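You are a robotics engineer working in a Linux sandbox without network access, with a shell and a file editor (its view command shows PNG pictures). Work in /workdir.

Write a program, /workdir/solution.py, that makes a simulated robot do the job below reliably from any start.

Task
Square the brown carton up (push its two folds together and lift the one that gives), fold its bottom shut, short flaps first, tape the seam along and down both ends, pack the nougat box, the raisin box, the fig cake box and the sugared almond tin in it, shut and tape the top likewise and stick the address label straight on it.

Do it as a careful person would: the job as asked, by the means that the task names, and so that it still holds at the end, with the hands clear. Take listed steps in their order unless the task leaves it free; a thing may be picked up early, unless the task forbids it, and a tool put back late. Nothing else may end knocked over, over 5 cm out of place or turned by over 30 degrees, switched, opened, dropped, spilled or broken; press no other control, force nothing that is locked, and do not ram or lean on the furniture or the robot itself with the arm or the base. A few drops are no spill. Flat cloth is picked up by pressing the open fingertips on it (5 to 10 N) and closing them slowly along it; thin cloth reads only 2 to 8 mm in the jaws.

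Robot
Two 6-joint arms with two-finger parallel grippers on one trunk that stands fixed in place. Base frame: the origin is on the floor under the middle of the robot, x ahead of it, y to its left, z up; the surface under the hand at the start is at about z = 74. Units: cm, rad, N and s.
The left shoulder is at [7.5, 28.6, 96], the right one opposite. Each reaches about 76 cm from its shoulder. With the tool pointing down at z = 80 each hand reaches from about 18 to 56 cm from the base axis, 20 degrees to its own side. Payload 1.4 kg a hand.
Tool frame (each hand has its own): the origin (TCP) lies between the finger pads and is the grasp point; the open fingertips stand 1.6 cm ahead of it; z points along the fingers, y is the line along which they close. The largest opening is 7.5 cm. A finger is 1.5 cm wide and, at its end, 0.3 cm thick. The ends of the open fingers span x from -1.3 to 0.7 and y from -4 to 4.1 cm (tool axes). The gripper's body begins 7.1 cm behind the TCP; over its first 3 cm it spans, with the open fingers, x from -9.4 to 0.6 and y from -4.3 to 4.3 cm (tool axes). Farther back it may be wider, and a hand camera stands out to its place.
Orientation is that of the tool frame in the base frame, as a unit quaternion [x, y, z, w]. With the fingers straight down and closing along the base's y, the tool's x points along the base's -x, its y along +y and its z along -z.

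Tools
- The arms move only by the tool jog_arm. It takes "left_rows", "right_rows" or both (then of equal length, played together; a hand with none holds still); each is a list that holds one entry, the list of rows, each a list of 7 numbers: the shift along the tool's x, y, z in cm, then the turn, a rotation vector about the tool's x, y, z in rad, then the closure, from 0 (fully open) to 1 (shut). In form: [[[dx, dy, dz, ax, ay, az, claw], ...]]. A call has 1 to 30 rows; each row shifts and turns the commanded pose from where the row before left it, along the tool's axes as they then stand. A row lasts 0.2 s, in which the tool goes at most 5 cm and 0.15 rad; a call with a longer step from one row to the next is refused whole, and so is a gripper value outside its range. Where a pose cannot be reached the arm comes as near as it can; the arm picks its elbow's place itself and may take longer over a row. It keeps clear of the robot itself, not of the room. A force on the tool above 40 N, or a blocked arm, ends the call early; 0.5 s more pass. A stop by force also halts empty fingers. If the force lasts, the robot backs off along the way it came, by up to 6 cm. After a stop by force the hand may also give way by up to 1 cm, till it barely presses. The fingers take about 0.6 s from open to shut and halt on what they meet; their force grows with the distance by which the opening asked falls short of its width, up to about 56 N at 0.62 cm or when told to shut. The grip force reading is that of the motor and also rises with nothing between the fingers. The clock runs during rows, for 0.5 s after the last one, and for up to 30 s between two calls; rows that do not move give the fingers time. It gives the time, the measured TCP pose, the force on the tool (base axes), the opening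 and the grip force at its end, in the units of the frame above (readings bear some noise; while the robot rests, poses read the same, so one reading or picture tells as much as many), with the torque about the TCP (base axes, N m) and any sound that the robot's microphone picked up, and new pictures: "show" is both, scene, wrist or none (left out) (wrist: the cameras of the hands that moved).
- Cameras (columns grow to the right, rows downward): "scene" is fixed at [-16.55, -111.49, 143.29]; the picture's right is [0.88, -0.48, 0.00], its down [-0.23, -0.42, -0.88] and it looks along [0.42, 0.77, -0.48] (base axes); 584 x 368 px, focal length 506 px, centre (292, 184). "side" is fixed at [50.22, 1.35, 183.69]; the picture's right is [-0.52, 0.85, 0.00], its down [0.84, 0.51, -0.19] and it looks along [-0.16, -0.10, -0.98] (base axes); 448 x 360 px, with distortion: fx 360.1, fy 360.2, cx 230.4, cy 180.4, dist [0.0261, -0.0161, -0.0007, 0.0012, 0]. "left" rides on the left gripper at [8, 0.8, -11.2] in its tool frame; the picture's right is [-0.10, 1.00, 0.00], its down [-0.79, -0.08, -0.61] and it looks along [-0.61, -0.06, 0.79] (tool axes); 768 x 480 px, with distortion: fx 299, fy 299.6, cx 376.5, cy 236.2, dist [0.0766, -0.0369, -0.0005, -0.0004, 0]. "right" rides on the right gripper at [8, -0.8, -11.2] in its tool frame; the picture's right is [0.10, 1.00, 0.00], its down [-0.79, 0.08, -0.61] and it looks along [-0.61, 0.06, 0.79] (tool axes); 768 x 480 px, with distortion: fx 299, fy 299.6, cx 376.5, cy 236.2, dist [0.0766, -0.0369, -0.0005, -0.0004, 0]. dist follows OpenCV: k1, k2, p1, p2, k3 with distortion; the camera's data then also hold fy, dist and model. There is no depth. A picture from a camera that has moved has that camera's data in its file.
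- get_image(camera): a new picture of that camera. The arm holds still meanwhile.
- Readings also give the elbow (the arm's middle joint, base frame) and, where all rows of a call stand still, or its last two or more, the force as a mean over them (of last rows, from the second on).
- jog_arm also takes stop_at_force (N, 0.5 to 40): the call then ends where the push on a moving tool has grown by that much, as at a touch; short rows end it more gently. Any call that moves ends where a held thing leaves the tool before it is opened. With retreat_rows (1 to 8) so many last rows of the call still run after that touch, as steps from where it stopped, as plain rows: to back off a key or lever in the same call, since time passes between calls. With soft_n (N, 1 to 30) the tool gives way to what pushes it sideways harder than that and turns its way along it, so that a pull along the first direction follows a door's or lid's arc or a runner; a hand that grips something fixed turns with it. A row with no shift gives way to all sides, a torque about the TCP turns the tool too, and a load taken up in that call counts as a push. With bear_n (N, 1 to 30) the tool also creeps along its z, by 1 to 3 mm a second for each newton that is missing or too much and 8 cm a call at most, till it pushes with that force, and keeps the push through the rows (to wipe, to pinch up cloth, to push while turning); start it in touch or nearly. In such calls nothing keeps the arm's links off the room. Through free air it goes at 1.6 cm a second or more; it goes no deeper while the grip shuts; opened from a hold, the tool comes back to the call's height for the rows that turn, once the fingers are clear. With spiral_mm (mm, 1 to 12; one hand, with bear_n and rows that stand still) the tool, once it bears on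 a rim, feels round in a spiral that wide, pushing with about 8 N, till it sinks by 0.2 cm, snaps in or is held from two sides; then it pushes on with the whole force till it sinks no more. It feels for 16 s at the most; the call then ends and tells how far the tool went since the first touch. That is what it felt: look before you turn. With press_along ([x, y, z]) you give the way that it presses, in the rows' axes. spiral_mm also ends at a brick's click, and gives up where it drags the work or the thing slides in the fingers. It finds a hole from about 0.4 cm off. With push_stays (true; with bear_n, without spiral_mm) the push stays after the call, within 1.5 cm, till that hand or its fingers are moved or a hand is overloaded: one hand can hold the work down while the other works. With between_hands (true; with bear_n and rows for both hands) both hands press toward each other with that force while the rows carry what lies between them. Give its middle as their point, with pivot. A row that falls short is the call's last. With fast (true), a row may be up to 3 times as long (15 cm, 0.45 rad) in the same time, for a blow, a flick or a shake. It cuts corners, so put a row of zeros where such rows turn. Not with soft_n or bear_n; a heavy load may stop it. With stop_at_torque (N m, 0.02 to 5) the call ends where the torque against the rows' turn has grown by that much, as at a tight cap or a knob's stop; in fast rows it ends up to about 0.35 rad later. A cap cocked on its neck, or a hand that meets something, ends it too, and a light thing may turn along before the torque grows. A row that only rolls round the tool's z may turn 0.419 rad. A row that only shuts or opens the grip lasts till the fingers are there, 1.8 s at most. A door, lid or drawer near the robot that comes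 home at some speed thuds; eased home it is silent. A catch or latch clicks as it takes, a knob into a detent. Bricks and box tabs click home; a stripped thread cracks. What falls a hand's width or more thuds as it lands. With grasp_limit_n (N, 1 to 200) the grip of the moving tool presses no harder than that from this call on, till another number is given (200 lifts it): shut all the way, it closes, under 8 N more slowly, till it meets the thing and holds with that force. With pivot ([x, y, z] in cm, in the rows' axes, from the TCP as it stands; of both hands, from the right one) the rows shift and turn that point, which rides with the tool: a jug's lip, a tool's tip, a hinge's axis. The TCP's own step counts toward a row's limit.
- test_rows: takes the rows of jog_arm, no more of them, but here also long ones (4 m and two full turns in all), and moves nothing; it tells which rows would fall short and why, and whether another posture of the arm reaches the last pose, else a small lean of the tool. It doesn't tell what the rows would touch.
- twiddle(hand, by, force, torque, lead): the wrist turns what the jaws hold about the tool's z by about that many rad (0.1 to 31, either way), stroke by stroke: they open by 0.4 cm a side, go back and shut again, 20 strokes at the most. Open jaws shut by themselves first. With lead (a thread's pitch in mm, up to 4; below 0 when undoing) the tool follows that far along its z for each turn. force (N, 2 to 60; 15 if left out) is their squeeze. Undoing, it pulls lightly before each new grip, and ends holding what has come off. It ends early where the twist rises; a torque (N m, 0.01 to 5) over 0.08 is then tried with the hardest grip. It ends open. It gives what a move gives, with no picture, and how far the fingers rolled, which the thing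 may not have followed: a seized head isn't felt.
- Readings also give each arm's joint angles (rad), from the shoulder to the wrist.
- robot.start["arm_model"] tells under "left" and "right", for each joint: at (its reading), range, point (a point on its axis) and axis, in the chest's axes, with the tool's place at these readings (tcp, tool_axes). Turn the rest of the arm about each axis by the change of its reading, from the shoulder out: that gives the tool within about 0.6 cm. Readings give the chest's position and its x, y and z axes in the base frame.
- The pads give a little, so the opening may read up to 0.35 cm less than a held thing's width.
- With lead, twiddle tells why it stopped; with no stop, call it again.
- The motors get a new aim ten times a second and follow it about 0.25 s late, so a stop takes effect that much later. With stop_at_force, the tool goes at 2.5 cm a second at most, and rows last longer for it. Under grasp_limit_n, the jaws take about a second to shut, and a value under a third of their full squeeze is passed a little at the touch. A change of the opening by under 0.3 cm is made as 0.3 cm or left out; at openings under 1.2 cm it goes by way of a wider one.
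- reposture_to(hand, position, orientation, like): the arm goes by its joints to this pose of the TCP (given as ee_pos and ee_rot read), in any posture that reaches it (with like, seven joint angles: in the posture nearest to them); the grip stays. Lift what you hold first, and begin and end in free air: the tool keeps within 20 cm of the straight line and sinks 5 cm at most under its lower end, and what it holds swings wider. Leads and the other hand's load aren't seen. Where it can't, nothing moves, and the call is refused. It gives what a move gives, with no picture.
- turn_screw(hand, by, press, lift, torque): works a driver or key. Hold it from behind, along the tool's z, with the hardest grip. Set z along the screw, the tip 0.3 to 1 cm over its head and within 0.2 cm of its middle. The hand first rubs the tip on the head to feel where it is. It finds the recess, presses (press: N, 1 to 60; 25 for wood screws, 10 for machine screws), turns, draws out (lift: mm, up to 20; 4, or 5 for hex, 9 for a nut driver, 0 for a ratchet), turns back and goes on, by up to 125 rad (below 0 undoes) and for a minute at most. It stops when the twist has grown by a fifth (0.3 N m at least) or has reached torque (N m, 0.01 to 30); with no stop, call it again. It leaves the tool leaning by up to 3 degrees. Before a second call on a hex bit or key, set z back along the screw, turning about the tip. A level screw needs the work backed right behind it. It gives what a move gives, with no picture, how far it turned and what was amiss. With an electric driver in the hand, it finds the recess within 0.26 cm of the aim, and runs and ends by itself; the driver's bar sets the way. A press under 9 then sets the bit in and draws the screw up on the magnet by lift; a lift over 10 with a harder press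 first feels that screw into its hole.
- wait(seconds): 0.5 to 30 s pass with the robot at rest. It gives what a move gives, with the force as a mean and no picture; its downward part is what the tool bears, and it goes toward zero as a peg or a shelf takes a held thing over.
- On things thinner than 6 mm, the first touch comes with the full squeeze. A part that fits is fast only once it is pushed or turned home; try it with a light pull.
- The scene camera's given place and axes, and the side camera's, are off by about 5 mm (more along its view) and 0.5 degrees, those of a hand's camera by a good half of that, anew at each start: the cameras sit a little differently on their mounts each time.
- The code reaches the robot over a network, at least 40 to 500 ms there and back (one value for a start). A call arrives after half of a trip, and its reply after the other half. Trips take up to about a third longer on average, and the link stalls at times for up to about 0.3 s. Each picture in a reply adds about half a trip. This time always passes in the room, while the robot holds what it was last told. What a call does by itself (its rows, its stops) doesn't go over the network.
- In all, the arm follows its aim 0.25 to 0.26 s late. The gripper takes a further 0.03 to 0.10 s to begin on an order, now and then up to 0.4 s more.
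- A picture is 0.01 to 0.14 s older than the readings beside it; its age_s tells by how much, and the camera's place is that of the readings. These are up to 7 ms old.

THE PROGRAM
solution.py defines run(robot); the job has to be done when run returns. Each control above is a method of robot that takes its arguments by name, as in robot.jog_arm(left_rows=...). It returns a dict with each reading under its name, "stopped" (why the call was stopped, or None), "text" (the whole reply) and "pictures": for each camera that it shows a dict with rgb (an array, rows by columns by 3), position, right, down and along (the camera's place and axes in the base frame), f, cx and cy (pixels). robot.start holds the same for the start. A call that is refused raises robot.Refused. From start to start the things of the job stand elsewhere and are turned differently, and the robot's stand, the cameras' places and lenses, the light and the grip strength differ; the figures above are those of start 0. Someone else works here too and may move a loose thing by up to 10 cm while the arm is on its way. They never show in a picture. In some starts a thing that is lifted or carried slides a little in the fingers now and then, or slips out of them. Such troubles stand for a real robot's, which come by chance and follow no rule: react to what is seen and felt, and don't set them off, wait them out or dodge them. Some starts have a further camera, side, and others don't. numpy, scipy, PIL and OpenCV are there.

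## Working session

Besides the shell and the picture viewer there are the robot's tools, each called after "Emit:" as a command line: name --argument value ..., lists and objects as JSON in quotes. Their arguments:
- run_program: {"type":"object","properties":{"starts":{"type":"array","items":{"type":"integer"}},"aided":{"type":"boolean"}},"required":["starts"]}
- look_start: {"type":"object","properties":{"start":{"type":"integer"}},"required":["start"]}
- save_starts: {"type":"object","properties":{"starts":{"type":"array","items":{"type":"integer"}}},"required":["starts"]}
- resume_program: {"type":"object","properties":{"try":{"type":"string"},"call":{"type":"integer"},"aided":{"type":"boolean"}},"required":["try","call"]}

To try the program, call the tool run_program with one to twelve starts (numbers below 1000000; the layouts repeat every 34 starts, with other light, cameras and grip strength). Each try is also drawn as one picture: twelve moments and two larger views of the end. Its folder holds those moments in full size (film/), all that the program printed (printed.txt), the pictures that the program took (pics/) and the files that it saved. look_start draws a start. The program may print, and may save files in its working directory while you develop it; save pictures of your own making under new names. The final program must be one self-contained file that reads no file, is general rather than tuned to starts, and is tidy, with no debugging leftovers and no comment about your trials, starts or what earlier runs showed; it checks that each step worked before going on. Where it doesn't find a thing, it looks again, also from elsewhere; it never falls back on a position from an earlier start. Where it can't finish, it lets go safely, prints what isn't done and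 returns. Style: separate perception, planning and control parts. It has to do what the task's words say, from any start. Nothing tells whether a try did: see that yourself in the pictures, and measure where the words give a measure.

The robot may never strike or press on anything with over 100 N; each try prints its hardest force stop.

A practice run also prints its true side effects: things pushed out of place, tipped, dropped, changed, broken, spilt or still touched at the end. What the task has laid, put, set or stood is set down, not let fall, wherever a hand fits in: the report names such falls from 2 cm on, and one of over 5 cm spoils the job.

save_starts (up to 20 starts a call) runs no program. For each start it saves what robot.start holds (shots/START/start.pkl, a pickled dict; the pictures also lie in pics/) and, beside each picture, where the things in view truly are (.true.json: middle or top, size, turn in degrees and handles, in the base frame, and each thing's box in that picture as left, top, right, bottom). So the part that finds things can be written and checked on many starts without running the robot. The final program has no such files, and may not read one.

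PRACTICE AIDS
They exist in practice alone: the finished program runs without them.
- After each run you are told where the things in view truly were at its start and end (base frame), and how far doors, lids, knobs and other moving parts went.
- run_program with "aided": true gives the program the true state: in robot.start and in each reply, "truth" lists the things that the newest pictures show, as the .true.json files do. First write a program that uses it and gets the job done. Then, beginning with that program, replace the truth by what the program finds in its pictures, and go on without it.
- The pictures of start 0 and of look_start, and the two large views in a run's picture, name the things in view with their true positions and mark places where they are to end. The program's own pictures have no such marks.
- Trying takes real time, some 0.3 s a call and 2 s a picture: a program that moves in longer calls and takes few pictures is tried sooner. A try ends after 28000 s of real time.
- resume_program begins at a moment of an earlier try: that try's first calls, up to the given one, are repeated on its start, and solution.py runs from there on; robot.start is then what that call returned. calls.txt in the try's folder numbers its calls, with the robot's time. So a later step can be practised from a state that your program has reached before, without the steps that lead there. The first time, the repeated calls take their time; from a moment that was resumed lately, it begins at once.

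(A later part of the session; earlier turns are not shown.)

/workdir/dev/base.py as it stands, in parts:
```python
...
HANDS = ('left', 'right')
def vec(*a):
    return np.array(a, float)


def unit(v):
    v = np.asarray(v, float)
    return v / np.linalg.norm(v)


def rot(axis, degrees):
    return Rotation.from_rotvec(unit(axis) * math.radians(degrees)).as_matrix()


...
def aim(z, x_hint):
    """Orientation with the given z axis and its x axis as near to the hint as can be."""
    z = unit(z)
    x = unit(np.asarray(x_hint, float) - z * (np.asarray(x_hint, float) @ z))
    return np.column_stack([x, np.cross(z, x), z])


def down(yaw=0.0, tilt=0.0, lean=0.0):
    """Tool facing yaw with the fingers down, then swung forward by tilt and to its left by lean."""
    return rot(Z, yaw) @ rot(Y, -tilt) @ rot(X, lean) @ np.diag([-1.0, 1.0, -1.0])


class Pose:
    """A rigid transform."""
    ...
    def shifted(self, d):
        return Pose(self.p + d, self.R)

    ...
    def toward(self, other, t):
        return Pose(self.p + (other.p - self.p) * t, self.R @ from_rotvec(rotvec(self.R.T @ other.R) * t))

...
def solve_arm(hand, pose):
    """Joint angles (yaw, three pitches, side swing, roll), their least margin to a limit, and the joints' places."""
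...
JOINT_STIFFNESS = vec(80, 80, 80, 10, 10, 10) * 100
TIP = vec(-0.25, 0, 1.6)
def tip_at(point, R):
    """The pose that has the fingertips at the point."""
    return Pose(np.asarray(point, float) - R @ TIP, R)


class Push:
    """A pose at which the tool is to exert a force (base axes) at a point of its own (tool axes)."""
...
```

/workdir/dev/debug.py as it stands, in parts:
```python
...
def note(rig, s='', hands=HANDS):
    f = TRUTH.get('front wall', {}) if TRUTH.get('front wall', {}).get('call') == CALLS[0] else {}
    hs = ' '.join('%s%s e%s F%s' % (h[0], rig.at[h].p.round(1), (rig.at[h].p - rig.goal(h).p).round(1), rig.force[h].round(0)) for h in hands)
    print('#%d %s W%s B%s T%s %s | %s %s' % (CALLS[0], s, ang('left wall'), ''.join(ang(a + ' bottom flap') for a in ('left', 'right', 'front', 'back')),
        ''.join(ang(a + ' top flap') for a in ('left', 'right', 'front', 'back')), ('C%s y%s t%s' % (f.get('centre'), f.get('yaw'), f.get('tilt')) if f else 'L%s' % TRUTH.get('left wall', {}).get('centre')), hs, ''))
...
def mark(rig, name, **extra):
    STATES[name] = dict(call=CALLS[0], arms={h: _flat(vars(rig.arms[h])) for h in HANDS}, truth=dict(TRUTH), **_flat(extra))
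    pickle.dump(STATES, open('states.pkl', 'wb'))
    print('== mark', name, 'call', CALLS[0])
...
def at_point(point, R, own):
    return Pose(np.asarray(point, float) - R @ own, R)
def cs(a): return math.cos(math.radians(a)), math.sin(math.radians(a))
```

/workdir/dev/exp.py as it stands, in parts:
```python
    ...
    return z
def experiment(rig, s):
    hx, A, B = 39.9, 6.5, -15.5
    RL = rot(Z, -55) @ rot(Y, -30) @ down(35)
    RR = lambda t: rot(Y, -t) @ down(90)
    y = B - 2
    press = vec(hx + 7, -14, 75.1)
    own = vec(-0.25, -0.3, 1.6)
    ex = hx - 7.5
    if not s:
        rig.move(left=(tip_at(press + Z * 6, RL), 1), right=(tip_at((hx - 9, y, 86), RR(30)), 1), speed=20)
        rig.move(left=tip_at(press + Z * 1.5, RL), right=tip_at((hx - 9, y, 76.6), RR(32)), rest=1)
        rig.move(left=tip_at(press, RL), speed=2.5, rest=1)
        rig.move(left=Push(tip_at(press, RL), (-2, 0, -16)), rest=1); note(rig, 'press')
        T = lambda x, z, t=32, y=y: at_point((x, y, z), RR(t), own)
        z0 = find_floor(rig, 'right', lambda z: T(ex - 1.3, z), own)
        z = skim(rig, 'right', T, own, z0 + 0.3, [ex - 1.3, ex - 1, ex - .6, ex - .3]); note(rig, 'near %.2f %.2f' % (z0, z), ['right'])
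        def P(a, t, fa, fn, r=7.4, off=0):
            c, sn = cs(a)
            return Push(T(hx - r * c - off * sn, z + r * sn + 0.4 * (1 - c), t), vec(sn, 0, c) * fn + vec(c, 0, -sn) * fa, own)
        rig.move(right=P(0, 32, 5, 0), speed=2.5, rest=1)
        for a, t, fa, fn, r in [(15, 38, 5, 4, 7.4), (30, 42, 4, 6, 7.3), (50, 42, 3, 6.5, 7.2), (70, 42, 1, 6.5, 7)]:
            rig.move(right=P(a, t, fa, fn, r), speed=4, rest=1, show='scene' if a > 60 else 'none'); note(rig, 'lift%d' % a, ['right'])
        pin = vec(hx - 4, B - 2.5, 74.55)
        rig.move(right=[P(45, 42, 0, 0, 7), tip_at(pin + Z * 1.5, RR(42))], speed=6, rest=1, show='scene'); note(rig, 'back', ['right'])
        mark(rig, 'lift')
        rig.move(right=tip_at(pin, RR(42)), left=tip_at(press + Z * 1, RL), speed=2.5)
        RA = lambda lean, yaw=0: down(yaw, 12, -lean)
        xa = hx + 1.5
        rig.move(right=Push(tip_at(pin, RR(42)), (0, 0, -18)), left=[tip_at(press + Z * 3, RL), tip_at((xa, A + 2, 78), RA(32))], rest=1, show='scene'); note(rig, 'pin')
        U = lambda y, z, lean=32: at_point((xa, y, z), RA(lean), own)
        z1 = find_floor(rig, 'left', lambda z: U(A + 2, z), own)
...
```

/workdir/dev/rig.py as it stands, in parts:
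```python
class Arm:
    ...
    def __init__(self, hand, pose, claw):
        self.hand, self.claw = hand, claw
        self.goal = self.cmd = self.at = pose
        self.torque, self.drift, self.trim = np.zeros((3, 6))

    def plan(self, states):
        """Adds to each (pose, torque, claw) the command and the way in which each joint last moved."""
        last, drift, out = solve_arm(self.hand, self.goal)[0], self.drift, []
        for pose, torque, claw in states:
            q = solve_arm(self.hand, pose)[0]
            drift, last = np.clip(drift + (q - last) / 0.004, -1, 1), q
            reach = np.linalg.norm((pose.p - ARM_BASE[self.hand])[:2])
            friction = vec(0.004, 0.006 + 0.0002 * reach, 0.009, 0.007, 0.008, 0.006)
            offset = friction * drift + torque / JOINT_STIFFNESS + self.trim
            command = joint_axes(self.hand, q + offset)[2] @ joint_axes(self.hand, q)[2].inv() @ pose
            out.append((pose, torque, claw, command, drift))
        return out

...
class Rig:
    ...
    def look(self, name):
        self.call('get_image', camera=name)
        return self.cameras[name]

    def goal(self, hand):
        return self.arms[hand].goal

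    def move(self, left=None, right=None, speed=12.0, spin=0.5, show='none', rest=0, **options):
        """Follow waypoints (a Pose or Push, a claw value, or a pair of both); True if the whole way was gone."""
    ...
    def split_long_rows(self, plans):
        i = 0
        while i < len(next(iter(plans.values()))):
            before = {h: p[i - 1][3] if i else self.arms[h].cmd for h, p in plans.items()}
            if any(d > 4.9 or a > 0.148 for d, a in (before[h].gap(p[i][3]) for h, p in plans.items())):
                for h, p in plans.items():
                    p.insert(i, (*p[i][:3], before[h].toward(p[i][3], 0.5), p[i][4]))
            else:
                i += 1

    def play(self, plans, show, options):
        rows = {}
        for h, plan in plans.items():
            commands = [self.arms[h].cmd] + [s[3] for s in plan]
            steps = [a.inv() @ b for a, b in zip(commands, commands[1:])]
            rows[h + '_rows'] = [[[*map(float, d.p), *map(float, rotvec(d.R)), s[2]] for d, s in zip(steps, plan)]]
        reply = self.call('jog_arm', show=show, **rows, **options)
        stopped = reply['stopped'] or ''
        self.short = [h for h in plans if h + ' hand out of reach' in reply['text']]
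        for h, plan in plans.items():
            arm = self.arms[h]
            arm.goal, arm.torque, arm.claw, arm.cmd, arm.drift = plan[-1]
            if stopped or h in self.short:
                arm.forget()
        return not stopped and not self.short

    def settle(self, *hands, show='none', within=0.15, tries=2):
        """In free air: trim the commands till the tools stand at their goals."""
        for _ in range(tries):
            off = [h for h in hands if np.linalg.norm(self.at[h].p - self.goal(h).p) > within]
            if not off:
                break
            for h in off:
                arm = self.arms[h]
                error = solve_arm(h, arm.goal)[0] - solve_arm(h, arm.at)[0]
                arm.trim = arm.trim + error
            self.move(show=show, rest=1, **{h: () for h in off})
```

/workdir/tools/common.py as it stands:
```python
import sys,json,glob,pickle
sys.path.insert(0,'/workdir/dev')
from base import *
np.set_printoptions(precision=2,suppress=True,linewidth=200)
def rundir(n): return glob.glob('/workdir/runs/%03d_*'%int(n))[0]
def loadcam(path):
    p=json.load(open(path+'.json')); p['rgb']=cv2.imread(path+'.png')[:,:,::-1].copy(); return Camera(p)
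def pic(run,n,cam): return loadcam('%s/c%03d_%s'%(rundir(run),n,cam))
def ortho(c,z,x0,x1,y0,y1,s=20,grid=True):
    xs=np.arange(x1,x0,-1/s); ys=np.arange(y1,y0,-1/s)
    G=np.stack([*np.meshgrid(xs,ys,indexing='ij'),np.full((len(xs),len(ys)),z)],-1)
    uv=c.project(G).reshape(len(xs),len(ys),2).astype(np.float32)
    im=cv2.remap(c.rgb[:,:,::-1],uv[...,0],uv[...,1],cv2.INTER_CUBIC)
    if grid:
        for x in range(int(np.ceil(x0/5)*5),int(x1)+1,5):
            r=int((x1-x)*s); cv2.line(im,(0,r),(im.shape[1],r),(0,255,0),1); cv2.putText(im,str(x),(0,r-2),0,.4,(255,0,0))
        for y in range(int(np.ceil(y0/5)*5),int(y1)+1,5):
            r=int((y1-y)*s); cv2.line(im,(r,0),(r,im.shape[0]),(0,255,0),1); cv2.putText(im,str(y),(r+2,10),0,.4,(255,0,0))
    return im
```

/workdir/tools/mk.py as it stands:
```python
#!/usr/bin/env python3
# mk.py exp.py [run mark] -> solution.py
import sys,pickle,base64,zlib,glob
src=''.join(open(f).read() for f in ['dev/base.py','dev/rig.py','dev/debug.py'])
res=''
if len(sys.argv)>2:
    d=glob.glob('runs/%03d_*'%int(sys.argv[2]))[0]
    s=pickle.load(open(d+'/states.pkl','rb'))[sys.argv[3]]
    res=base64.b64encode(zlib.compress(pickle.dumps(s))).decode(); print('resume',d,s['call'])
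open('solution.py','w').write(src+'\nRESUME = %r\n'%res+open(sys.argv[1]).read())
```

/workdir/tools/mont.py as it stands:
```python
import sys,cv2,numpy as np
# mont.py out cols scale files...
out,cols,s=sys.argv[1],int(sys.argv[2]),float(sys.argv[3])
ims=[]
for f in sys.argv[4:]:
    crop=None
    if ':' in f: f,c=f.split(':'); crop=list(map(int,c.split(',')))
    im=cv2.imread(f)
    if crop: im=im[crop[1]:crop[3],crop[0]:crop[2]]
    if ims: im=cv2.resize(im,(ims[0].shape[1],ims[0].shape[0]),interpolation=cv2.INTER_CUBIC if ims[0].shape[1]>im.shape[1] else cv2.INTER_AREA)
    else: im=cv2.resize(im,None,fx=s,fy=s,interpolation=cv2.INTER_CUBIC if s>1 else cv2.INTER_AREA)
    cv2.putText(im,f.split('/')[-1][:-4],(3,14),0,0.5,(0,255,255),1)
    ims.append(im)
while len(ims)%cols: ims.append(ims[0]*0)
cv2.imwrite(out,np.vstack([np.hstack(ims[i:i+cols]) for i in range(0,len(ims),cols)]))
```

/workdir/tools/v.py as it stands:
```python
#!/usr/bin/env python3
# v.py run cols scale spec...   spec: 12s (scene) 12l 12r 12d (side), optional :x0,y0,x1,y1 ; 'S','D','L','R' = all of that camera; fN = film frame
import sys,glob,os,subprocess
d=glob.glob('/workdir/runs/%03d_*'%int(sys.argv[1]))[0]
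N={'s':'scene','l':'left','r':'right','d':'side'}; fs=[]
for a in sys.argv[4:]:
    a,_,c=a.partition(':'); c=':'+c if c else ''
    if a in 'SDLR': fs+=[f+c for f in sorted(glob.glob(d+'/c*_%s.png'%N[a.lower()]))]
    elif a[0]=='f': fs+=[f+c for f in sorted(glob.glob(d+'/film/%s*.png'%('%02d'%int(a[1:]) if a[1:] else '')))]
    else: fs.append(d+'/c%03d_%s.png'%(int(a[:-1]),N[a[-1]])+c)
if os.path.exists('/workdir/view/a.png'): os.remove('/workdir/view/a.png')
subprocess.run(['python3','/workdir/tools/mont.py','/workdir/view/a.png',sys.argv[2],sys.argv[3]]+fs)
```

Emit:
run_program --starts '[8]' --aided true

```text
start 8: the program ran to its end; ended at 53 s after 32 calls; force stops 0; side effects: pc carton right bottom is still touched; pc carton back bottom is still touched; picture: runs/028_start8/film.png
truly, at the start (base frame, cm): brown carton middle [44.7, -4.5, 74.2], turned -90.0 degrees; nougat box middle [39.6, 37.1, 75.2], turned -98.0 degrees; brown carton inside top [40.5, -4.5, 81.8], turned -90.0 degrees; raisin box middle [32.9, 23.4, 75.8], turned 22.0 degrees; fig cake box middle [29.1, 12.1, 75.5], turned 95.0 degrees; sugared almond tin middle [50.3, 34.2, 76.9], turned -42.0 degrees; address label middle [55.2, 23.0, 81.5], turned -90.0 degrees; brown carton front bottom flap middle [36.1, -4.5, 74.2], turned to 0.0 degrees (shut 90.0, open 0.0); brown carton left bottom flap middle [36.5, -1.0, 74.8], turned to 0.0 degrees (shut 90.0, open 0.0); brown carton back bottom flap middle [36.1, -19.5, 75.1], turned to 0.0 degrees (shut 90.0, open 0.0); brown carton left wall middle [44.7, -1.0, 74.8], turned to 2.0 degrees (shut 90.0, open 0.0); brown carton right bottom flap middle [36.5, -23.0, 74.4], turned to -0.0 degrees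 (shut 90.0, open 0.0); label feeder middle [57.8, 23.0, 77.7], turned -90.0 degrees; brown carton back wall middle [44.7, -19.5, 75.1], turned to 178.0 degrees (shut 90.0, open 0.0); brown carton right wall middle [44.7, -23.0, 74.4], turned to 2.0 degrees (shut 90.0, open 0.0); brown carton left top flap middle [52.9, -1.0, 74.8], turned to 0.0 degrees (shut 90.0, open 0.0)
truly, at the end (base frame, cm): brown carton middle [45.5, -4.7, 74.6], turned -87.0 degrees; nougat box middle [39.6, 37.1, 75.2], turned -98.0 degrees; brown carton inside top [41.3, -5.2, 82.2], turned -87.0 degrees; raisin box middle [32.9, 23.4, 75.8], turned 22.0 degrees; fig cake box middle [29.1, 12.1, 75.5], turned 95.0 degrees; sugared almond tin middle [50.3, 34.2, 76.9], turned -42.0 degrees; address label middle [55.2, 23.0, 81.5], turned -90.0 degrees; brown carton back bottom flap middle [38.3, -20.2, 76.9], turned to -31.2 degrees (shut 90.0, open 0.0); brown carton right bottom flap middle [38.3, -23.6, 74.2], turned to -0.0 degrees (shut 90.0, open 0.0); brown carton back wall middle [46.3, -19.7, 74.9], turned to 178.0 degrees (shut 90.0, open 0.0); brown carton right wall middle [46.5, -23.2, 74.2], turned to 2.0 degrees (shut 90.0, open 0.0); brown carton front bottom flap middle [36.9, -5.2, 74.6], turned to 0.0 degrees (shut 90.0, open 0.0); brown carton left wall middle [45.3, -1.2, 75.3], turned to 2.0 degrees (shut 90.0, open 0.0); brown carton left bottom flap middle [37.1, -1.7, 75.3], turned to 0.0 degrees (shut 90.0, open 0.0); brown carton back top flap middle [54.9, -19.2, 75.0], turned to -1.3 degrees (shut 90.0, open 0.0); brown carton left top flap middle [53.6, -0.8, 75.4], turned to -1.3 degrees (shut 90.0, open 0.0)
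truly, parts that move: brown carton front bottom flap turns from 90 (shut) to 0 (open) degrees: 0 at the start, 0 to 0 on the way, 0 at the end; brown carton left bottom flap turns from 90 (shut) to 0 (open) degrees: 0 at the start, 0 to 0 on the way, 0 at the end; brown carton back bottom flap turns from 90 (shut) to 0 (open) degrees: 0 at the start, -65.4 to 0.1 on the way, -31.2 at the end; brown carton left wall turns from 90 (shut) to 0 (open) degrees: 2 at the start, 2 to 2 on the way, 2 at the end; brown carton right bottom flap turns from 90 (shut) to 0 (open) degrees: -0 at the start, -0 to -0 on the way, -0 at the end; brown carton back wall turns from 90 (shut) to 0 (open) degrees: 178 at the start, 178 to 178 on the way, 178 at the end; brown carton right wall turns from 90 (shut) to 0 (open) degrees: 2 at the start, 2 to 2 on the way, 2 at the end; brown carton left top flap turns from 90 (shut) to 0 (open) degrees: 0 at the start, -2.2 to 0 on the way, -1.3 at the end
#4 press W   2 B   0~  -0   0   0 T   0  ?    0   0 C[44.8, -4.6, 74.2] y-90.0 t0 | l[ 45.8 -13.4  77.2] e[-0.4 -0.1  0.8] F[ 0.  3. 16.] r[ 29.8 -17.9  77.9] e[-0.2 -0.2 -0.1] F[0. 0. 1.] 
#11 near 74.41 74.84 W   2 B   0~  -0   0   0 T   0  ?    0   0 C[44.8, -4.6, 74.2] y-90.0 t0 | r[ 30.9 -17.9  75.7] e[-0.1 -0.1 -0.2] F[-1. -0.  1.] 
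#13 lift15 W   2 B   0~  -0   0 -12 T  -0  ?    0   0 C[44.8, -4.7, 74.2] y-89.0 t0 | r[ 31.5 -18.2  77.7] e[-0.  -0.4 -0.2] F[-3. -0. -4.] 
#14 lift30 W   2 B   0~  -0   0 -21 T  -2  ?    3  -2 C[44.9, -4.8, 74.4] y-88.0 t3 | r[ 32.3 -18.4  79.6] e[ 0.  -0.6  0. ] F[-3. -1. -6.] 
#15 lift50 W   2 B   0~  -0   0 -38 T  -2  ?    3  -2 C[45.1, -4.9, 74.4] y-88.0 t3 | r[ 33.9 -18.7  81.5] e[-0.  -0.9  0. ] F[-5. -3. -3.] 
#16 lift70 W   2 B   0~  -0   0 -65 T  -1  ?    1  -1 C[45.1, -4.9, 74.2] y-87.0 t1 | r[ 36.6 -18.5  83.1] e[ 0.4 -0.7  0.4] F[-5. -1. -3.] 
#17 back W   2 B   0~  -0   0 -32 T  -1  ?    1  -1 C[45.1, -4.9, 74.2] y-87.0 t0 | r[ 34.4 -18.6  76.8] e[-0.4 -0.4 -0.5] F[-2.  0.  2.] 
== mark lift call 17
#19 pin W   2 B   0  -0   0 -31 T  -1  ?    1~  -1 C[45.5, -4.7, 74.6] y-87.0 t2 | l[40.7  9.4 79. ] e[-0.2  0.1 -0.2] F[ 2. -1. -1.] r[ 34.8 -18.2  75.5] e[-0.1  0.1 -0.3] F[-2.  1. 19.] 
#27 near 74.50 74.81 W   2 B   0  -0   0 -31 T  -1  ?    1  -1~ C[45.5, -4.7, 74.6] y-87.0 t2 | l[41.   8.1 76.1] e[ 0.1 -0.1  0.1] F[-1.  1.  1.] 
#28 push W   2 B   0  -0   0 -31 T  -1  ?    1  -1~ C[45.5, -4.7, 74.6] y-87.0 t2 | l[40.9  6.4 76.5] e[ 0.  -1.4  0.6] F[-2.  2.  1.] r[ 34.8 -18.2  75.5] e[-0.1  0.1 -0.3] F[-3. -1. 19.] 
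#29 open4 W   2 B   0  -0   0 -31 T  -1  ?    1  -1~ C[45.5, -4.7, 74.6] y-87.0 t2 | l[40.9  6.2 78.4] e[-0.  -1.6  1. ] F[ 1. -0.  0.] r[ 34.8 -18.2  75.5] e[-0.1  0.1 -0.3] F[-2. -0. 19.] 
#30 open12 W   2 B   0  -0   0 -31 T  -1  ?    1  -1~ C[45.5, -4.7, 74.6] y-87.0 t2 | l[40.7  5.8 81.3] e[-0.2 -1.6  1. ] F[ 1. -1. -0.] r[ 34.8 -18.2  75.5] e[-0.1  0.1 -0.3] F[-2.  1. 19.] 
#31 open25 W   2 B   0  -0   0 -31 T  -1  ?    1  -1~ C[45.5, -4.7, 74.6] y-87.0 t2 | l[41.1  4.4 86.1] e[ 0.2 -1.5  1.2] F[ 1.  0. -1.] r[ 34.8 -18.2  75.5] e[-0.1  0.1 -0.3] F[-3.  0. 19.] 
#32 open45 W   2 B   0  -0   0 -31 T  -1  ?    1~  -1 C[45.5, -4.7, 74.6] y-87.0 t2 | l[40.9  0.1 92. ] e[-0.1 -1.2  1.1] F[ 0.  0. -1.] r[ 34.8 -18.2  75.5] e[-0.1  0.1 -0.3] F[-2. -0. 20.] 
== mark open call 32
```

```bash
cd /workdir; python3 - <<'E'
s=open('dev/rig.py').read()
s=s.replace("""        self.torque, self.drift, self.trim = np.zeros((3, 6))

    def plan""","""        self.torque, self.drift, self.trim = np.zeros(6), np.zeros(6), np.zeros(3)

    def plan""")
s=s.replace("""        last, drift, out = solve_arm(self.hand, self.goal)[0], self.drift, []
""","""        last, drift, out = solve_arm(self.hand, self.goal)[0], self.drift, []
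        place, trim = self.goal.p, self.trim
""")
s=s.replace("""            offset = friction * drift + torque / JOINT_STIFFNESS + self.trim
""","""            offset = friction * drift + torque / JOINT_STIFFNESS
            place, trim = pose.p, trim * math.exp(-np.linalg.norm(pose.p - place) / 15)
""")
s=s.replace("out.append((pose, torque, claw, command, drift))","out.append((pose, torque, claw, command.shifted(trim), drift, trim))")
s=s.replace("""        self.goal = self.cmd = self.at
        self.torque, self.drift, self.trim = np.zeros((3, 6))""","""        self.goal = self.cmd = self.at
        self.torque, self.drift, self.trim = np.zeros(6), np.zeros(6), np.zeros(3)""")
s=s.replace("before[h].toward(p[i][3], 0.5), p[i][4]))","before[h].toward(p[i][3], 0.5), *p[i][4:]))")
s=s.replace("arm.cmd, arm.drift = plan[-1]","arm.cmd, arm.drift, arm.trim = plan[-1]")
a=s.index('    def settle')
s=s[:a]+'''    def error(self, hand):
        """How far the fingertips are from where they should be."""
        return self.goal(hand) @ TIP - self.at[hand] @ TIP

    def settle(self, *hands, show='none', within=0.15, tries=2):
        """In free air: trim the commands till the tools stand at their goals."""
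        for _ in range(tries):
            off = [h for h in hands if np.linalg.norm(self.error(h)) > within]
            if not off:
                break
            for h in off:
                self.arms[h].trim = self.arms[h].trim + self.error(h)
            self.move(show=show, rest=1, **{h: () for h in off})

    def feel(self, hand, way, reach, step=0.4, lag=0.6, force=5.0):
        """Creep along a straight line till something holds the tool back; gives the pose on that line, or None."""
        way, start, before = unit(way), self.goal(hand), self.force[hand]
        for i in range(1, math.ceil(reach / step) + 1):
            error = self.error(hand)
            if error @ way < 0.6 * lag:
                self.arms[hand].trim = self.arms[hand].trim + 0.7 * (error - way * (error @ way))
            went = self.move(**{hand: start.shifted(way * step * i)}, speed=2.5, rest=1)
            behind = self.error(hand) @ way
            if not went:
                return None if self.short else self.at[hand]
            if behind > lag or (before - self.force[hand]) @ way > force:
                return self.goal(hand).shifted(-way * behind)
        return None

'''
open('dev/rig.py','w').write(s)
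s=open('dev/exp.py').read()
a=s.index('def experiment')
s='''def experiment(rig, s):
    hx, A, B = 40.7, 6.2, -15.9
    own = vec(-0.25, -0.3, 1.6)
    for h in HANDS: rig.arms[h].trim = np.zeros(3)
    RR = lambda t: rot(Y, -t) @ down(90)
    pin = vec(36.2, -18, 74.4)
    rig.move(right=tip_at(pin, RR(42)), left=rig.goal('left').shifted(Z), speed=2.5)
    RA = lambda lean, yaw=0: down(yaw, 12, -lean)
    xa = hx + 1.5
    U = lambda y, z, lean=32, yaw=0: at_point((xa, y, z), RA(lean, yaw), own)
    rig.move(right=Push(tip_at(pin, RR(42)), (0, 0, -18)), left=[rig.goal('left').shifted(Z * 3), U(A + 1.5, 78), U(A + 1.5, 75.3)], rest=1); note(rig, 'pin')
    P = rig.feel('left', -Z, 2, step=0.3); note(rig, 'floor', ['left'])
    rig.move(left=P.shifted(Z * 0.25), rest=1)
    P = rig.feel('left', -Y, 4); note(rig, 'fold', ['left'])
    _, y0, z = P @ own; print(y0, z)
    def Q(a, lean, fa, fn, dr=0, yaw=0):
        c, sn = cs(a); r = 22.2 + dr
        return Push(U(y0 - 22.2 + r * c, z + r * sn, lean, yaw), vec(0, -sn, c) * fn - vec(0, c, sn) * fa, own)
    rig.move(left=Q(0, 32, 4, 0), speed=2.5, rest=1); note(rig, 'push')
    for a, lean, fa, fn, r in [(4, 36, 4, 1, 0), (12, 42, 4, 2, 0), (25, 48, 3, 3, 0), (45, 50, 2, 3, 0)]:
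        rig.move(left=Q(a, lean, fa, fn, r), speed=5, rest=1, show='scene'); note(rig, 'open%d' % a)
    mark(rig, 'open', y0=y0, z=z)
'''
open('dev/exp.py','w').write(s)
E
python3 tools/mk.py dev/exp.py 28 lift
```

```text
resume runs/028_start8 17
```

Emit:
resume_program --try "028_start8" --call 17 --aided true

```text
start 8: the program ran to its end; ended at 59 s after 22 calls; force stops 0; side effects: pc carton right bottom is still touched; pc carton back bottom is still touched; picture: runs/029_start8/film.png
truly, at the start (base frame, cm): brown carton middle [44.7, -4.5, 74.2], turned -90.0 degrees; nougat box middle [39.6, 37.1, 75.2], turned -98.0 degrees; brown carton inside top [40.5, -4.5, 81.8], turned -90.0 degrees; raisin box middle [32.9, 23.4, 75.8], turned 22.0 degrees; fig cake box middle [29.1, 12.1, 75.5], turned 95.0 degrees; sugared almond tin middle [50.3, 34.2, 76.9], turned -42.0 degrees; address label middle [55.2, 23.0, 81.5], turned -90.0 degrees; brown carton front bottom flap middle [36.1, -4.5, 74.2], turned to 0.0 degrees (shut 90.0, open 0.0); brown carton left bottom flap middle [36.5, -1.0, 74.8], turned to 0.0 degrees (shut 90.0, open 0.0); brown carton back bottom flap middle [36.1, -19.5, 75.1], turned to 0.0 degrees (shut 90.0, open 0.0); brown carton left wall middle [44.7, -1.0, 74.8], turned to 2.0 degrees (shut 90.0, open 0.0); brown carton right bottom flap middle [36.5, -23.0, 74.4], turned to -0.0 degrees (shut 90.0, open 0.0); label feeder middle [57.8, 23.0, 77.7], turned -90.0 degrees; brown carton back wall middle [44.7, -19.5, 75.1], turned to 178.0 degrees (shut 90.0, open 0.0); brown carton right wall middle [44.7, -23.0, 74.4], turned to 2.0 degrees (shut 90.0, open 0.0); brown carton left top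 flap middle [52.9, -1.0, 74.8], turned to 0.0 degrees (shut 90.0, open 0.0)
truly, at the end (base frame, cm): brown carton middle [45.9, -4.9, 74.6], turned -88.0 degrees; nougat box middle [39.6, 37.1, 75.2], turned -98.0 degrees; brown carton inside top [41.7, -5.3, 82.2], turned -88.0 degrees; raisin box middle [32.9, 23.4, 75.8], turned 22.0 degrees; fig cake box middle [29.1, 12.1, 75.5], turned 95.0 degrees; sugared almond tin middle [50.3, 34.2, 76.9], turned -42.0 degrees; address label middle [55.2, 23.0, 81.5], turned -90.0 degrees; brown carton back bottom flap middle [38.4, -20.3, 76.9], turned to -31.1 degrees (shut 90.0, open 0.0); brown carton right bottom flap middle [38.4, -23.7, 74.2], turned to -0.0 degrees (shut 90.0, open 0.0); brown carton back wall middle [46.5, -19.9, 74.9], turned to 178.0 degrees (shut 90.0, open 0.0); brown carton right wall middle [46.7, -23.4, 74.2], turned to 2.0 degrees (shut 90.0, open 0.0); brown carton front bottom flap middle [37.3, -5.2, 74.6], turned to 0.2 degrees (shut 90.0, open 0.0); brown carton left wall middle [45.7, -1.4, 75.3], turned to 2.0 degrees (shut 90.0, open 0.0); brown carton left bottom flap middle [37.5, -1.7, 75.3], turned to 0.2 degrees (shut 90.0, open 0.0); brown carton back top flap middle [55.1, -19.5, 75.0], turned to -0.9 degrees (shut 90.0, open 0.0); brown carton left top flap middle [54.0, -1.0, 75.4], turned to -0.7 degrees (shut 90.0, open 0.0)
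truly, parts that move: brown carton front bottom flap turns from 90 (shut) to 0 (open) degrees: 0 at the start, 0 to 0.2 on the way, 0.2 at the end; brown carton left bottom flap turns from 90 (shut) to 0 (open) degrees: 0 at the start, 0 to 0.2 on the way, 0.2 at the end; brown carton back bottom flap turns from 90 (shut) to 0 (open) degrees: 0 at the start, -65.4 to 0.1 on the way, -31.1 at the end; brown carton left wall turns from 90 (shut) to 0 (open) degrees: 2 at the start, 2 to 13 on the way, 2 at the end; brown carton right bottom flap turns from 90 (shut) to 0 (open) degrees: -0 at the start, -0 to -0 on the way, -0 at the end; brown carton back wall turns from 90 (shut) to 0 (open) degrees: 178 at the start, 167 to 178 on the way, 178 at the end; brown carton right wall turns from 90 (shut) to 0 (open) degrees: 2 at the start, 2 to 13 on the way, 2 at the end; brown carton left top flap turns from 90 (shut) to 0 (open) degrees: 0 at the start, -2.2 to 0 on the way, -0.7 at the end
#19 pin W   2 B   0  -0   0 -31 T  -1  ?    1  -1~ C[45.7, -4.8, 74.6] y-87.0 t2 | l[41.6  8.9 76.4] e[-0.1  0.1  0. ] F[-0. -0.  1.] r[ 35.  -18.2  75.5] e[-0.1  0.1 -0.1] F[-4.  1. 20.] 
#24 floor W   2 B   0  -0   0 -31 T  -1  ?    1  -1~ C[45.7, -4.8, 74.6] y-87.0 t2 | l[41.3  8.8 75.6] e[-0.4 -0.   0.7] F[-4.  3.  8.] 
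#34 fold W   2 B   0  -0   0 -31 T  -1  ?    1  -1~ C[45.7, -4.8, 74.6] y-87.0 t2 | l[41.7  5.9 75.8] e[0.  0.7 0. ] F[-1.  6.  7.] 
4.826756181738528 74.71152346538369
#35 push W   2 B   0  -0   0 -31 T  -1  ?    1  -1~ C[45.7, -4.8, 74.6] y-87.0 t2 | l[41.8  5.9 76. ] e[ 0.  -0.   0.1] F[ 4.  4. -0.] r[ 35.  -18.2  75.4] e[-0.1  0.1 -0.1] F[-4. -0. 22.] 
#36 open4 W   5 B   0  -0   0 -31 T  -1  ?    1  -1~ C[45.7, -4.8, 75.1] y-87.0 t5 | l[41.8  6.  77.1] e[ 0.   0.  -0.2] F[ 3.  4. -1.] r[ 35.  -18.2  75.4] e[-0.1  0.1 -0.1] F[-5.  1. 21.] 
#37 open12 W  13 B   0  -0   0 -31 T  -1  ?    1  -1~ C[45.7, -5.0, 76.7] y-87.0 t13 | l[41.8  5.7 80.1] e[ 0.   0.  -0.2] F[ 2.  3. -0.] r[ 35.  -18.2  75.4] e[-0.1  0.1 -0.1] F[-3. -0. 22.] 
#38 open25 W   2 B   0  -0   0 -31 T  -1  ?    1  -1~ C[45.9, -4.9, 74.6] y-88.0 t2 | l[41.1  3.  86.3] e[-0.6 -1.1  1.4] F[ 0.  0. -0.] r[ 35.  -18.2  75.5] e[-0.1  0.  -0.1] F[-2. -1. 19.] 
#39 open45 W   2 B   0  -0   0 -31 T  -1  ?    1~  -1 C[45.9, -4.9, 74.6] y-88.0 t2 | l[41.2 -1.6 92.1] e[-0.6 -1.3  1. ] F[-1.  0. -1.] r[ 35.  -18.2  75.5] e[-0.1  0.  -0.1] F[-2.  0. 20.] 
== mark open call 39
```

```bash
cd /workdir; ls runs/029_start8/*.png; python3 tools/v.py 29 2 2 37s:150,90,400,290 38s:150,90,400,290
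```

```text
runs/029_start8/c036_scene.png
runs/029_start8/c037_scene.png
runs/029_start8/c038_scene.png
runs/029_start8/c039_scene.png
runs/029_start8/film.png
```

View /workdir/view/a.png

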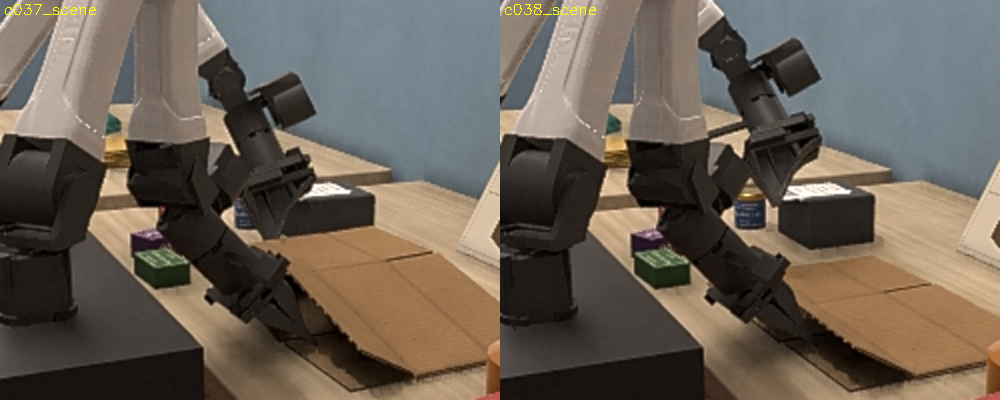

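```bash
cd /workdir; cat > dev/exp.py <<'E'
def experiment(rig, s):
    hx, A, B = 40.7, 6.2, -15.9
    g = 3.5
    own = vec(-0.25, g / 2, 1.6)
    for h in HANDS: rig.arms[h].trim = np.zeros(3)
    RR = lambda t: rot(Y, -t) @ down(90)
    pin = vec(36.2, -18, 74.4)
    rig.move(right=tip_at(pin, RR(42)), left=rig.goal('left').shifted(Z), speed=2.5)
    RA = lambda lean, yaw=0: rot(Z, yaw) @ rot(X, -lean) @ down(0, 8)
    xa = hx + 1.5
    U = lambda y, z, lean=32, yaw=0: at_point((xa, y, z), RA(lean, yaw), own)
    rig.move(right=Push(tip_at(pin, RR(42)), (0, 0, -18)), left=[rig.goal('left').shifted(Z * 3), (U(A + 1.5, 78), 1 - g / 7.5), U(A + 1.5, 75.3)], rest=1, show='wrist'); note(rig, 'pin')
    P = rig.feel('left', -Z, 2, step=0.3, force=3.5); note(rig, 'floor %s' % (P @ own), ['left'])
    rig.move(left=P.shifted(Z * 0.3), rest=1)
    P = rig.feel('left', -Y, 4, force=3.5); note(rig, 'fold', ['left']); rig.look('left')
    _, y0, z = P @ own; print(y0, z)
    def Q(a, lean, fa, fn, dr=0, yaw=0):
        c, sn = cs(a); r = 22.2 + dr
        return Push(U(y0 - 22.2 + r * c, z + r * sn, lean, yaw), vec(0, -sn, c) * fn - vec(0, c, sn) * fa, own)
    rig.move(left=Q(0, 32, 3, 0), speed=2.5, rest=1); note(rig, 'push')
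    for a, lean, fa, fn, r, yaw in [(5, 42, 3, 1, 0, 0), (12, 58, 3, 1.5, -.3, 5), (22, 66, 2, 2, -1, 15), (40, 66, 1, 2, -2, 20), (65, 60, 0, 2, -3.5, 25)]:
        rig.move(left=Q(a, lean, fa, fn, r, yaw), speed=5, rest=1, show='both'); note(rig, 'open%d' % a)
    mark(rig, 'open', y0=y0, z=z)
E
python3 tools/mk.py dev/exp.py 28 lift
```

```text
resume runs/028_start8 17
```

Emit:
resume_program --try "028_start8" --call 17 --aided true

```text
start 8: the program ran to its end; ended at 58 s after 20 calls; force stops 0; side effects: pc carton is still touched; pc carton right bottom is still touched; pc carton front bottom is still touched; picture: runs/030_start8/film.png
truly, at the start (base frame, cm): brown carton middle [44.7, -4.5, 74.2], turned -90.0 degrees; nougat box middle [39.6, 37.1, 75.2], turned -98.0 degrees; brown carton inside top [40.5, -4.5, 81.8], turned -90.0 degrees; raisin box middle [32.9, 23.4, 75.8], turned 22.0 degrees; fig cake box middle [29.1, 12.1, 75.5], turned 95.0 degrees; sugared almond tin middle [50.3, 34.2, 76.9], turned -42.0 degrees; address label middle [55.2, 23.0, 81.5], turned -90.0 degrees; brown carton front bottom flap middle [36.1, -4.5, 74.2], turned to 0.0 degrees (shut 90.0, open 0.0); brown carton left bottom flap middle [36.5, -1.0, 74.8], turned to 0.0 degrees (shut 90.0, open 0.0); brown carton back bottom flap middle [36.1, -19.5, 75.1], turned to 0.0 degrees (shut 90.0, open 0.0); brown carton left wall middle [44.7, -1.0, 74.8], turned to 2.0 degrees (shut 90.0, open 0.0); brown carton right bottom flap middle [36.5, -23.0, 74.4], turned to -0.0 degrees (shut 90.0, open 0.0); label feeder middle [57.8, 23.0, 77.7], turned -90.0 degrees; brown carton back wall middle [44.7, -19.5, 75.1], turned to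 178.0 degrees (shut 90.0, open 0.0); brown carton right wall middle [44.7, -23.0, 74.4], turned to 2.0 degrees (shut 90.0, open 0.0); brown carton left top flap middle [52.9, -1.0, 74.8], turned to 0.0 degrees (shut 90.0, open 0.0)
truly, at the end (base frame, cm): brown carton middle [47.5, -12.8, 83.1], turned -93.0 degrees; nougat box middle [39.6, 37.1, 75.2], turned -98.0 degrees; brown carton inside top [42.5, -18.4, 87.6], turned -93.0 degrees; raisin box middle [32.9, 23.4, 75.8], turned 22.0 degrees; fig cake box middle [29.1, 12.1, 75.5], turned 95.0 degrees; sugared almond tin middle [50.3, 34.2, 76.9], turned -42.0 degrees; address label middle [55.2, 23.0, 81.5], turned -90.0 degrees; brown carton right bottom flap middle [38.1, -26.3, 74.2], turned to 2.2 degrees (shut 90.0, open 0.0); brown carton left wall middle [47.1, -13.7, 92.1], turned to 52.1 degrees (shut 90.0, open 0.0); brown carton left bottom flap middle [38.9, -12.8, 91.7], turned to 0.7 degrees (shut 90.0, open 0.0); brown carton front bottom flap middle [38.9, -11.8, 82.7], turned to -0.8 degrees (shut 90.0, open 0.0); brown carton back bottom flap middle [37.6, -28.7, 84.2], turned to -30.4 degrees (shut 90.0, open 0.0); brown carton right wall middle [46.3, -27.2, 74.4], turned to 52.1 degrees (shut 90.0, open 0.0); brown carton left top flap middle [55.3, -14.5, 92.5], turned to -0.7 degrees (shut 90.0, open 0.0); brown carton back wall middle [45.9, -28.0, 83.3], turned to 127.9 degrees (shut 90.0, open 0.0); brown carton front top flap middle [56.1, -13.8, 83.5], turned to 0.7 degrees (shut 90.0, open 0.0)
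truly, parts that move: brown carton front bottom flap turns from 90 (shut) to 0 (open) degrees: 0 at the start, -2.4 to 0 on the way, -0.8 at the end; brown carton left bottom flap turns from 90 (shut) to 0 (open) degrees: 0 at the start, 0 to 3.4 on the way, 0.7 at the end; brown carton back bottom flap turns from 90 (shut) to 0 (open) degrees: 0 at the start, -31.5 to 0 on the way, -30.4 at the end; brown carton left wall turns from 90 (shut) to 0 (open) degrees: 2 at the start, 2 to 52.1 on the way, 52.1 at the end; brown carton right bottom flap turns from 90 (shut) to 0 (open) degrees: -0 at the start, -0 to 2.2 on the way, 2.2 at the end; brown carton back wall turns from 90 (shut) to 0 (open) degrees: 178 at the start, 127.9 to 178 on the way, 127.9 at the end; brown carton right wall turns from 90 (shut) to 0 (open) degrees: 2 at the start, 2 to 52.1 on the way, 52.1 at the end; brown carton left top flap turns from 90 (shut) to 0 (open) degrees: 0 at the start, -1.3 to 0 on the way, -0.7 at the end
#19 pin W   2 B   0  -0   0 -31 T  -1  ?    1  -1~ C[45.8, -4.8, 74.6] y-87.0 t2 | l[41.6  7.2 77.4] e[-0.1  0.2 -0.2] F[-0. -0.  1.] r[ 35.  -18.2  75.4] e[-0.1  0.1 -0.1] F[-4.  1. 20.] 
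#24 floor [42.2   7.7  74.25] W   2 B   0  -0   0 -31 T  -1  ?    1  -1~ C[45.8, -4.8, 74.6] y-87.0 t2 | l[41.4  7.1 76.5] e[-0.3  0.1  0.5] F[-5.  5.  8.] 
#30 fold W   2 B   0  -0   0 -31 T  -1  ?    1  -1~ C[45.8, -4.8, 74.6] y-87.0 t2 | l[42.   5.1 76.7] e[ 0.3  0.1 -0.1] F[2. 4. 6.] 
5.80585711639495 74.552616596802
#32 push W   2 B   0  -0   0 -31 T  -1  ?    1  -1~ C[45.8, -4.8, 74.6] y-87.0 t2 | l[41.7  4.2 76.8] e[-0.1 -1.  -0. ] F[1. 2. 1.] r[ 35.  -18.2  75.4] e[-0.1  0.1 -0.1] F[-4.  1. 20.] 
#33 open5 W   6 B   0  -0   0 -31 T  -1  ?    1  -1~ C[45.8, -4.8, 75.4] y-87.0 t6 | l[41.3  4.5 78.7] e[-0.4 -0.9 -0.1] F[ 2.  1. -2.] r[ 35.  -18.2  75.4] e[-0.1  0.1 -0.1] F[-4.  1. 21.] 
#34 open12 W  13 B   0  -0   0 -31 T  -1  ?    1  -1~ C[45.8, -5.0, 76.6] y-87.0 t13 | l[41.2  4.7 81.3] e[-0.5 -0.7 -0.1] F[ 0.  1. -1.] r[ 35.  -18.2  75.4] e[-0.1  0.1 -0.1] F[-3.  0. 21.] 
#35 open22 W  15 B   2  -0  -1 -31 T  -1  ?    1  -1~ C[45.8, -5.1, 77.0] y-87.0 t15 | l[41.1  4.6 82.3] e[-0.4  0.7 -2.4] F[ 3.  3. -7.] r[ 35.  -18.2  75.4] e[-0.1  0.1 -0.1] F[-5. -1. 23.] 
#36 open40 W  16 B   3   2  -2 -31 T  -1  ?    1  -1~ C[47.0, -6.0, 78.5] y-89.0 t18 | l[42.8  3.3 84.5] e[ 1.3  3.8 -5.3] F[ 4. 10. -9.] r[ 35.6 -18.2  75.9] e[0.4 0.1 0.3] F[-2. -4. 23.] 
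#37 open65 W  52 B   1   2  -1 -30 T  -1  ?    1  -1~ C[47.5, -12.8, 83.1] y-93.0 t52 | l[43.1 -7.7 92.9] e[ 1.5  0.6 -0.9] F[ 2.  3. -3.] r[ 35.2 -19.4  75.4] e[ 0.  -1.2 -0.1] F[-2. -4. 20.] 
== mark open call 37
```

```bash
cd /workdir
ls view; ls runs/007_start8/*.png; cat tools/tapesearch.py | head -60
```

```text
a.png
runs/007_start8/film.png
import sys; sys.path.insert(0,'/workdir/tools')
from common import *
import itertools
def grip(gam,flip):
    z=vec(math.sin(math.radians(gam)),0,-math.cos(math.radians(gam)))
    return Pose((-20,4.4,-0.3),aim(z,vec(1,0,0)*(1 if flip else -1)+vec(0,0,1)*(1 if flip else -1)))
def gun(c,s,a,z,phi):
    p=math.radians(phi); u=-s*math.sin(p)-Z*math.cos(p); w=np.cross(Z,s)
    return Pose(c+s*a+Z*z,np.column_stack([u,np.cross(w,u),w]))
def marg(hand,P):
    q,m,J=solve_arm(hand,P)
    if J[3][0]<20 and J[3][2]<97 and abs(J[3][1])<42: m=min(m,-0.01)
    return m
res=[]
for hand in HANDS:
  for gam,flip in itertools.product((-15,0,15,30,45,55),(0,)):
    G=grip(gam,flip)
    for psi in range(0,360,15):
      s=vec(math.cos(math.radians(psi)),math.sin(math.radians(psi)),0)
      out=[]
      for x in (36,47):
        best=(-9,0)
        for y in (-25,-18,-12,-6,0):
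          m=9
          for h in (9.6,17.1):
            c=vec(x,y,74+h)
            for a,z,phis in ((-11,1.2,(45,60,75)),(0,1.2,(45,60,75)),(12.2,0.5,(70,90)),(12.2,-6,(70,90)),(12.2,-6,(45,))):
                m=min(m,max(marg(hand,gun(c,s,a,z,p)@G) for p in phis))
                if m<-0.3: break
          if m>best[0]: best=(round(m,2),y)
        out.append(best)
      res.append((min(out[0][0],out[1][0]),hand,gam,flip,psi,out))
res.sort(key=lambda r:-r[0])
for hand in HANDS:
  for r in [r for r in res if r[1]==hand][:14]: print(r[1:5],[(float(a),b) for a,b in r[5]])
```

```bash
cd /workdir; ls runs/007_start8/pics runs/008_start8 runs/006_start8/pics; python3 tools/mont.py view/a.png 2 2.2 shots/8/pics/*scene.png:330,200,584,368 shots/8/pics/*scene.png:370,60,560,240
```

```text
runs/006_start8/pics:
000_left.json
000_left.png
000_right.json
000_right.png
000_scene.json
000_scene.png
000_side.json
000_side.png
005_left.json
005_left.png
005_right.json
005_right.png
005_scene.json
005_scene.png
012_scene.json
012_scene.png
014_scene.json
014_scene.png
016_scene.json
016_scene.png
017_scene.json
017_scene.png

runs/007_start8/pics:
000_left.json
000_left.png
000_right.json
000_right.png
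000_scene.json
000_scene.png
000_side.json
000_side.png
004_left.json
004_left.png
005_scene.json
005_scene.png
007_left.json
007_left.png
008_scene.json
008_scene.png
010_left.json
010_left.png
011_scene.json
011_scene.png
015_left.json
015_left.png
016_scene.json
016_scene.png
018_left.json
018_left.png
019_scene.json
019_scene.png
021_left.json
021_left.png
022_scene.json
022_scene.png
024_left.json
024_left.png
025_scene.json
025_scene.png

runs/008_start8:
c004_left.json
c004_left.png
c004_right.json
c004_right.png
c004_scene.json
c004_scene.png
c010_scene.json
c010_scene.png
c012_scene.json
c012_scene.png
c014_scene.json
c014_scene.png
c015_scene.json
c015_scene.png
calls.txt
film
film.png
log.pkl
pics
printed.txt
solution.py
states.pkl[ WARN:0@0.008] global loadsave.cpp:275 findDecoder imread_('shots/8/pics/*scene.png'): can't open/read file: check file path/integrity
Traceback (most recent call last):
  File "/workdir/tools/mont.py", line 9, in <module>
    if crop: im=im[crop[1]:crop[3],crop[0]:crop[2]]
                ~~^^^^^^^^^^^^^^^^^^^^^^^^^^^^^^^^^
TypeError: 'NoneType' object is not subscriptable
```

```bash
cd /workdir; cat > /tmp/a.py <<'E'
import sys; sys.path.insert(0,'/workdir/tools')
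from common import *
def grip(gam,u=-19.5):
    z=vec(math.sin(math.radians(gam)),0,-math.cos(math.radians(gam)))
    return Pose((u,4.4,-0.6),aim(z,vec(-1,0,-1)))
def gun(p,psi,phi):
    s=vec(math.cos(math.radians(psi)),math.sin(math.radians(psi)),0)
    q=math.radians(phi); u=-s*math.sin(q)-Z*math.cos(q); w=np.cross(Z,s)
    return Pose(p,np.column_stack([u,np.cross(w,u),w]))
G0=Pose((46.1,-43.6,76.9),rot(Z,10))@Pose((13.4,-5.25,0))
print(G0.p)
for gam in (0,20,35):
  print(gam,solve_arm('right',G0@grip(gam))[:2])
  for psi in (180,200,220,240):
    print(' ',psi,[[round(solve_arm('right',gun(vec(x,-22,76.4),psi,phi)@grip(gam))[1],2) for x in (54,44)] for phi in (40,55,70)], solve_arm('right',gun(vec(44,-22,76.4),psi,60)@grip(gam))[2][3])
E
python3 /tmp/a.py
```

```text
[ 60.21 -46.44  76.9 ]
0 (array([-0.36,  0.78,  1.64,  0.72, -0.  ,  0.54]), np.float64(0.8076286664971131))
  180 [[np.float64(-0.88), np.float64(-0.48)], [np.float64(-0.68), np.float64(-0.32)], [np.float64(-0.52), np.float64(-0.17)]] [ 33.12 -38.03  87.76]
  200 [[np.float64(-1.28), np.float64(-0.7)], [np.float64(-1.13), np.float64(-0.55)], [np.float64(-0.87), np.float64(-0.42)]] [ 39.26 -40.78  87.76]
  220 [[np.float64(-1.28), np.float64(-1.0)], [np.float64(-1.24), np.float64(-0.84)], [np.float64(-1.19), np.float64(-0.72)]] [ 45.97 -41.27  87.76]
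  240 [[-1.33, np.float64(-1.28)], [np.float64(-1.26), np.float64(-1.23)], [np.float64(-1.21), np.float64(-1.18)]] [ 52.44 -39.43  87.76]
20 (array([-0.45,  0.57,  2.02,  0.27,  0.2 ,  0.59]), np.float64(1.031145933821907))
  180 [[np.float64(0.22), np.float64(0.23)], [np.float64(0.16), np.float64(0.17)], [np.float64(0.09), np.float64(0.1)]] [ 27.97 -38.53  90.74]
  200 [[np.float64(-0.5), np.float64(-0.18)], [np.float64(-0.38), np.float64(-0.13)], [np.float64(-0.38), np.float64(-0.11)]] [ 34.59 -43.02  90.74]
  220 [[np.float64(-1.01), np.float64(-0.61)], [np.float64(-1.04), np.float64(-0.53)], [np.float64(-1.06), np.float64(-0.49)]] [ 42.34 -44.97  90.74]
  240 [[-1.17, np.float64(-1.09)], [np.float64(-1.1), np.float64(-1.1)], [np.float64(-1.11), np.float64(-1.1)]] [ 50.3  -44.15  90.74]
35 (array([-0.53,  0.49,  2.26, -0.1 ,  0.38,  0.61]), np.float64(0.7921899025827175))
  180 [[np.float64(0.46), np.float64(0.43)], [np.float64(0.39), np.float64(0.33)], [np.float64(0.31), np.float64(0.11)]] [ 24.17 -37.55  92.93]
  200 [[np.float64(0.17), np.float64(0.27)], [np.float64(0.32), np.float64(0.31)], [np.float64(0.23), np.float64(0.23)]] [ 30.69 -43.39  92.93]
  220 [[np.float64(-0.75), np.float64(-0.26)], [np.float64(-0.63), np.float64(-0.24)], [np.float64(-0.65), np.float64(-0.28)]] [ 38.8  -46.65  92.93]
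  240 [[-0.93, np.float64(-0.77)], [np.float64(-0.96), np.float64(-0.71)], [np.float64(-1.02), np.float64(-0.77)]] [ 47.55 -46.94  92.93]
```

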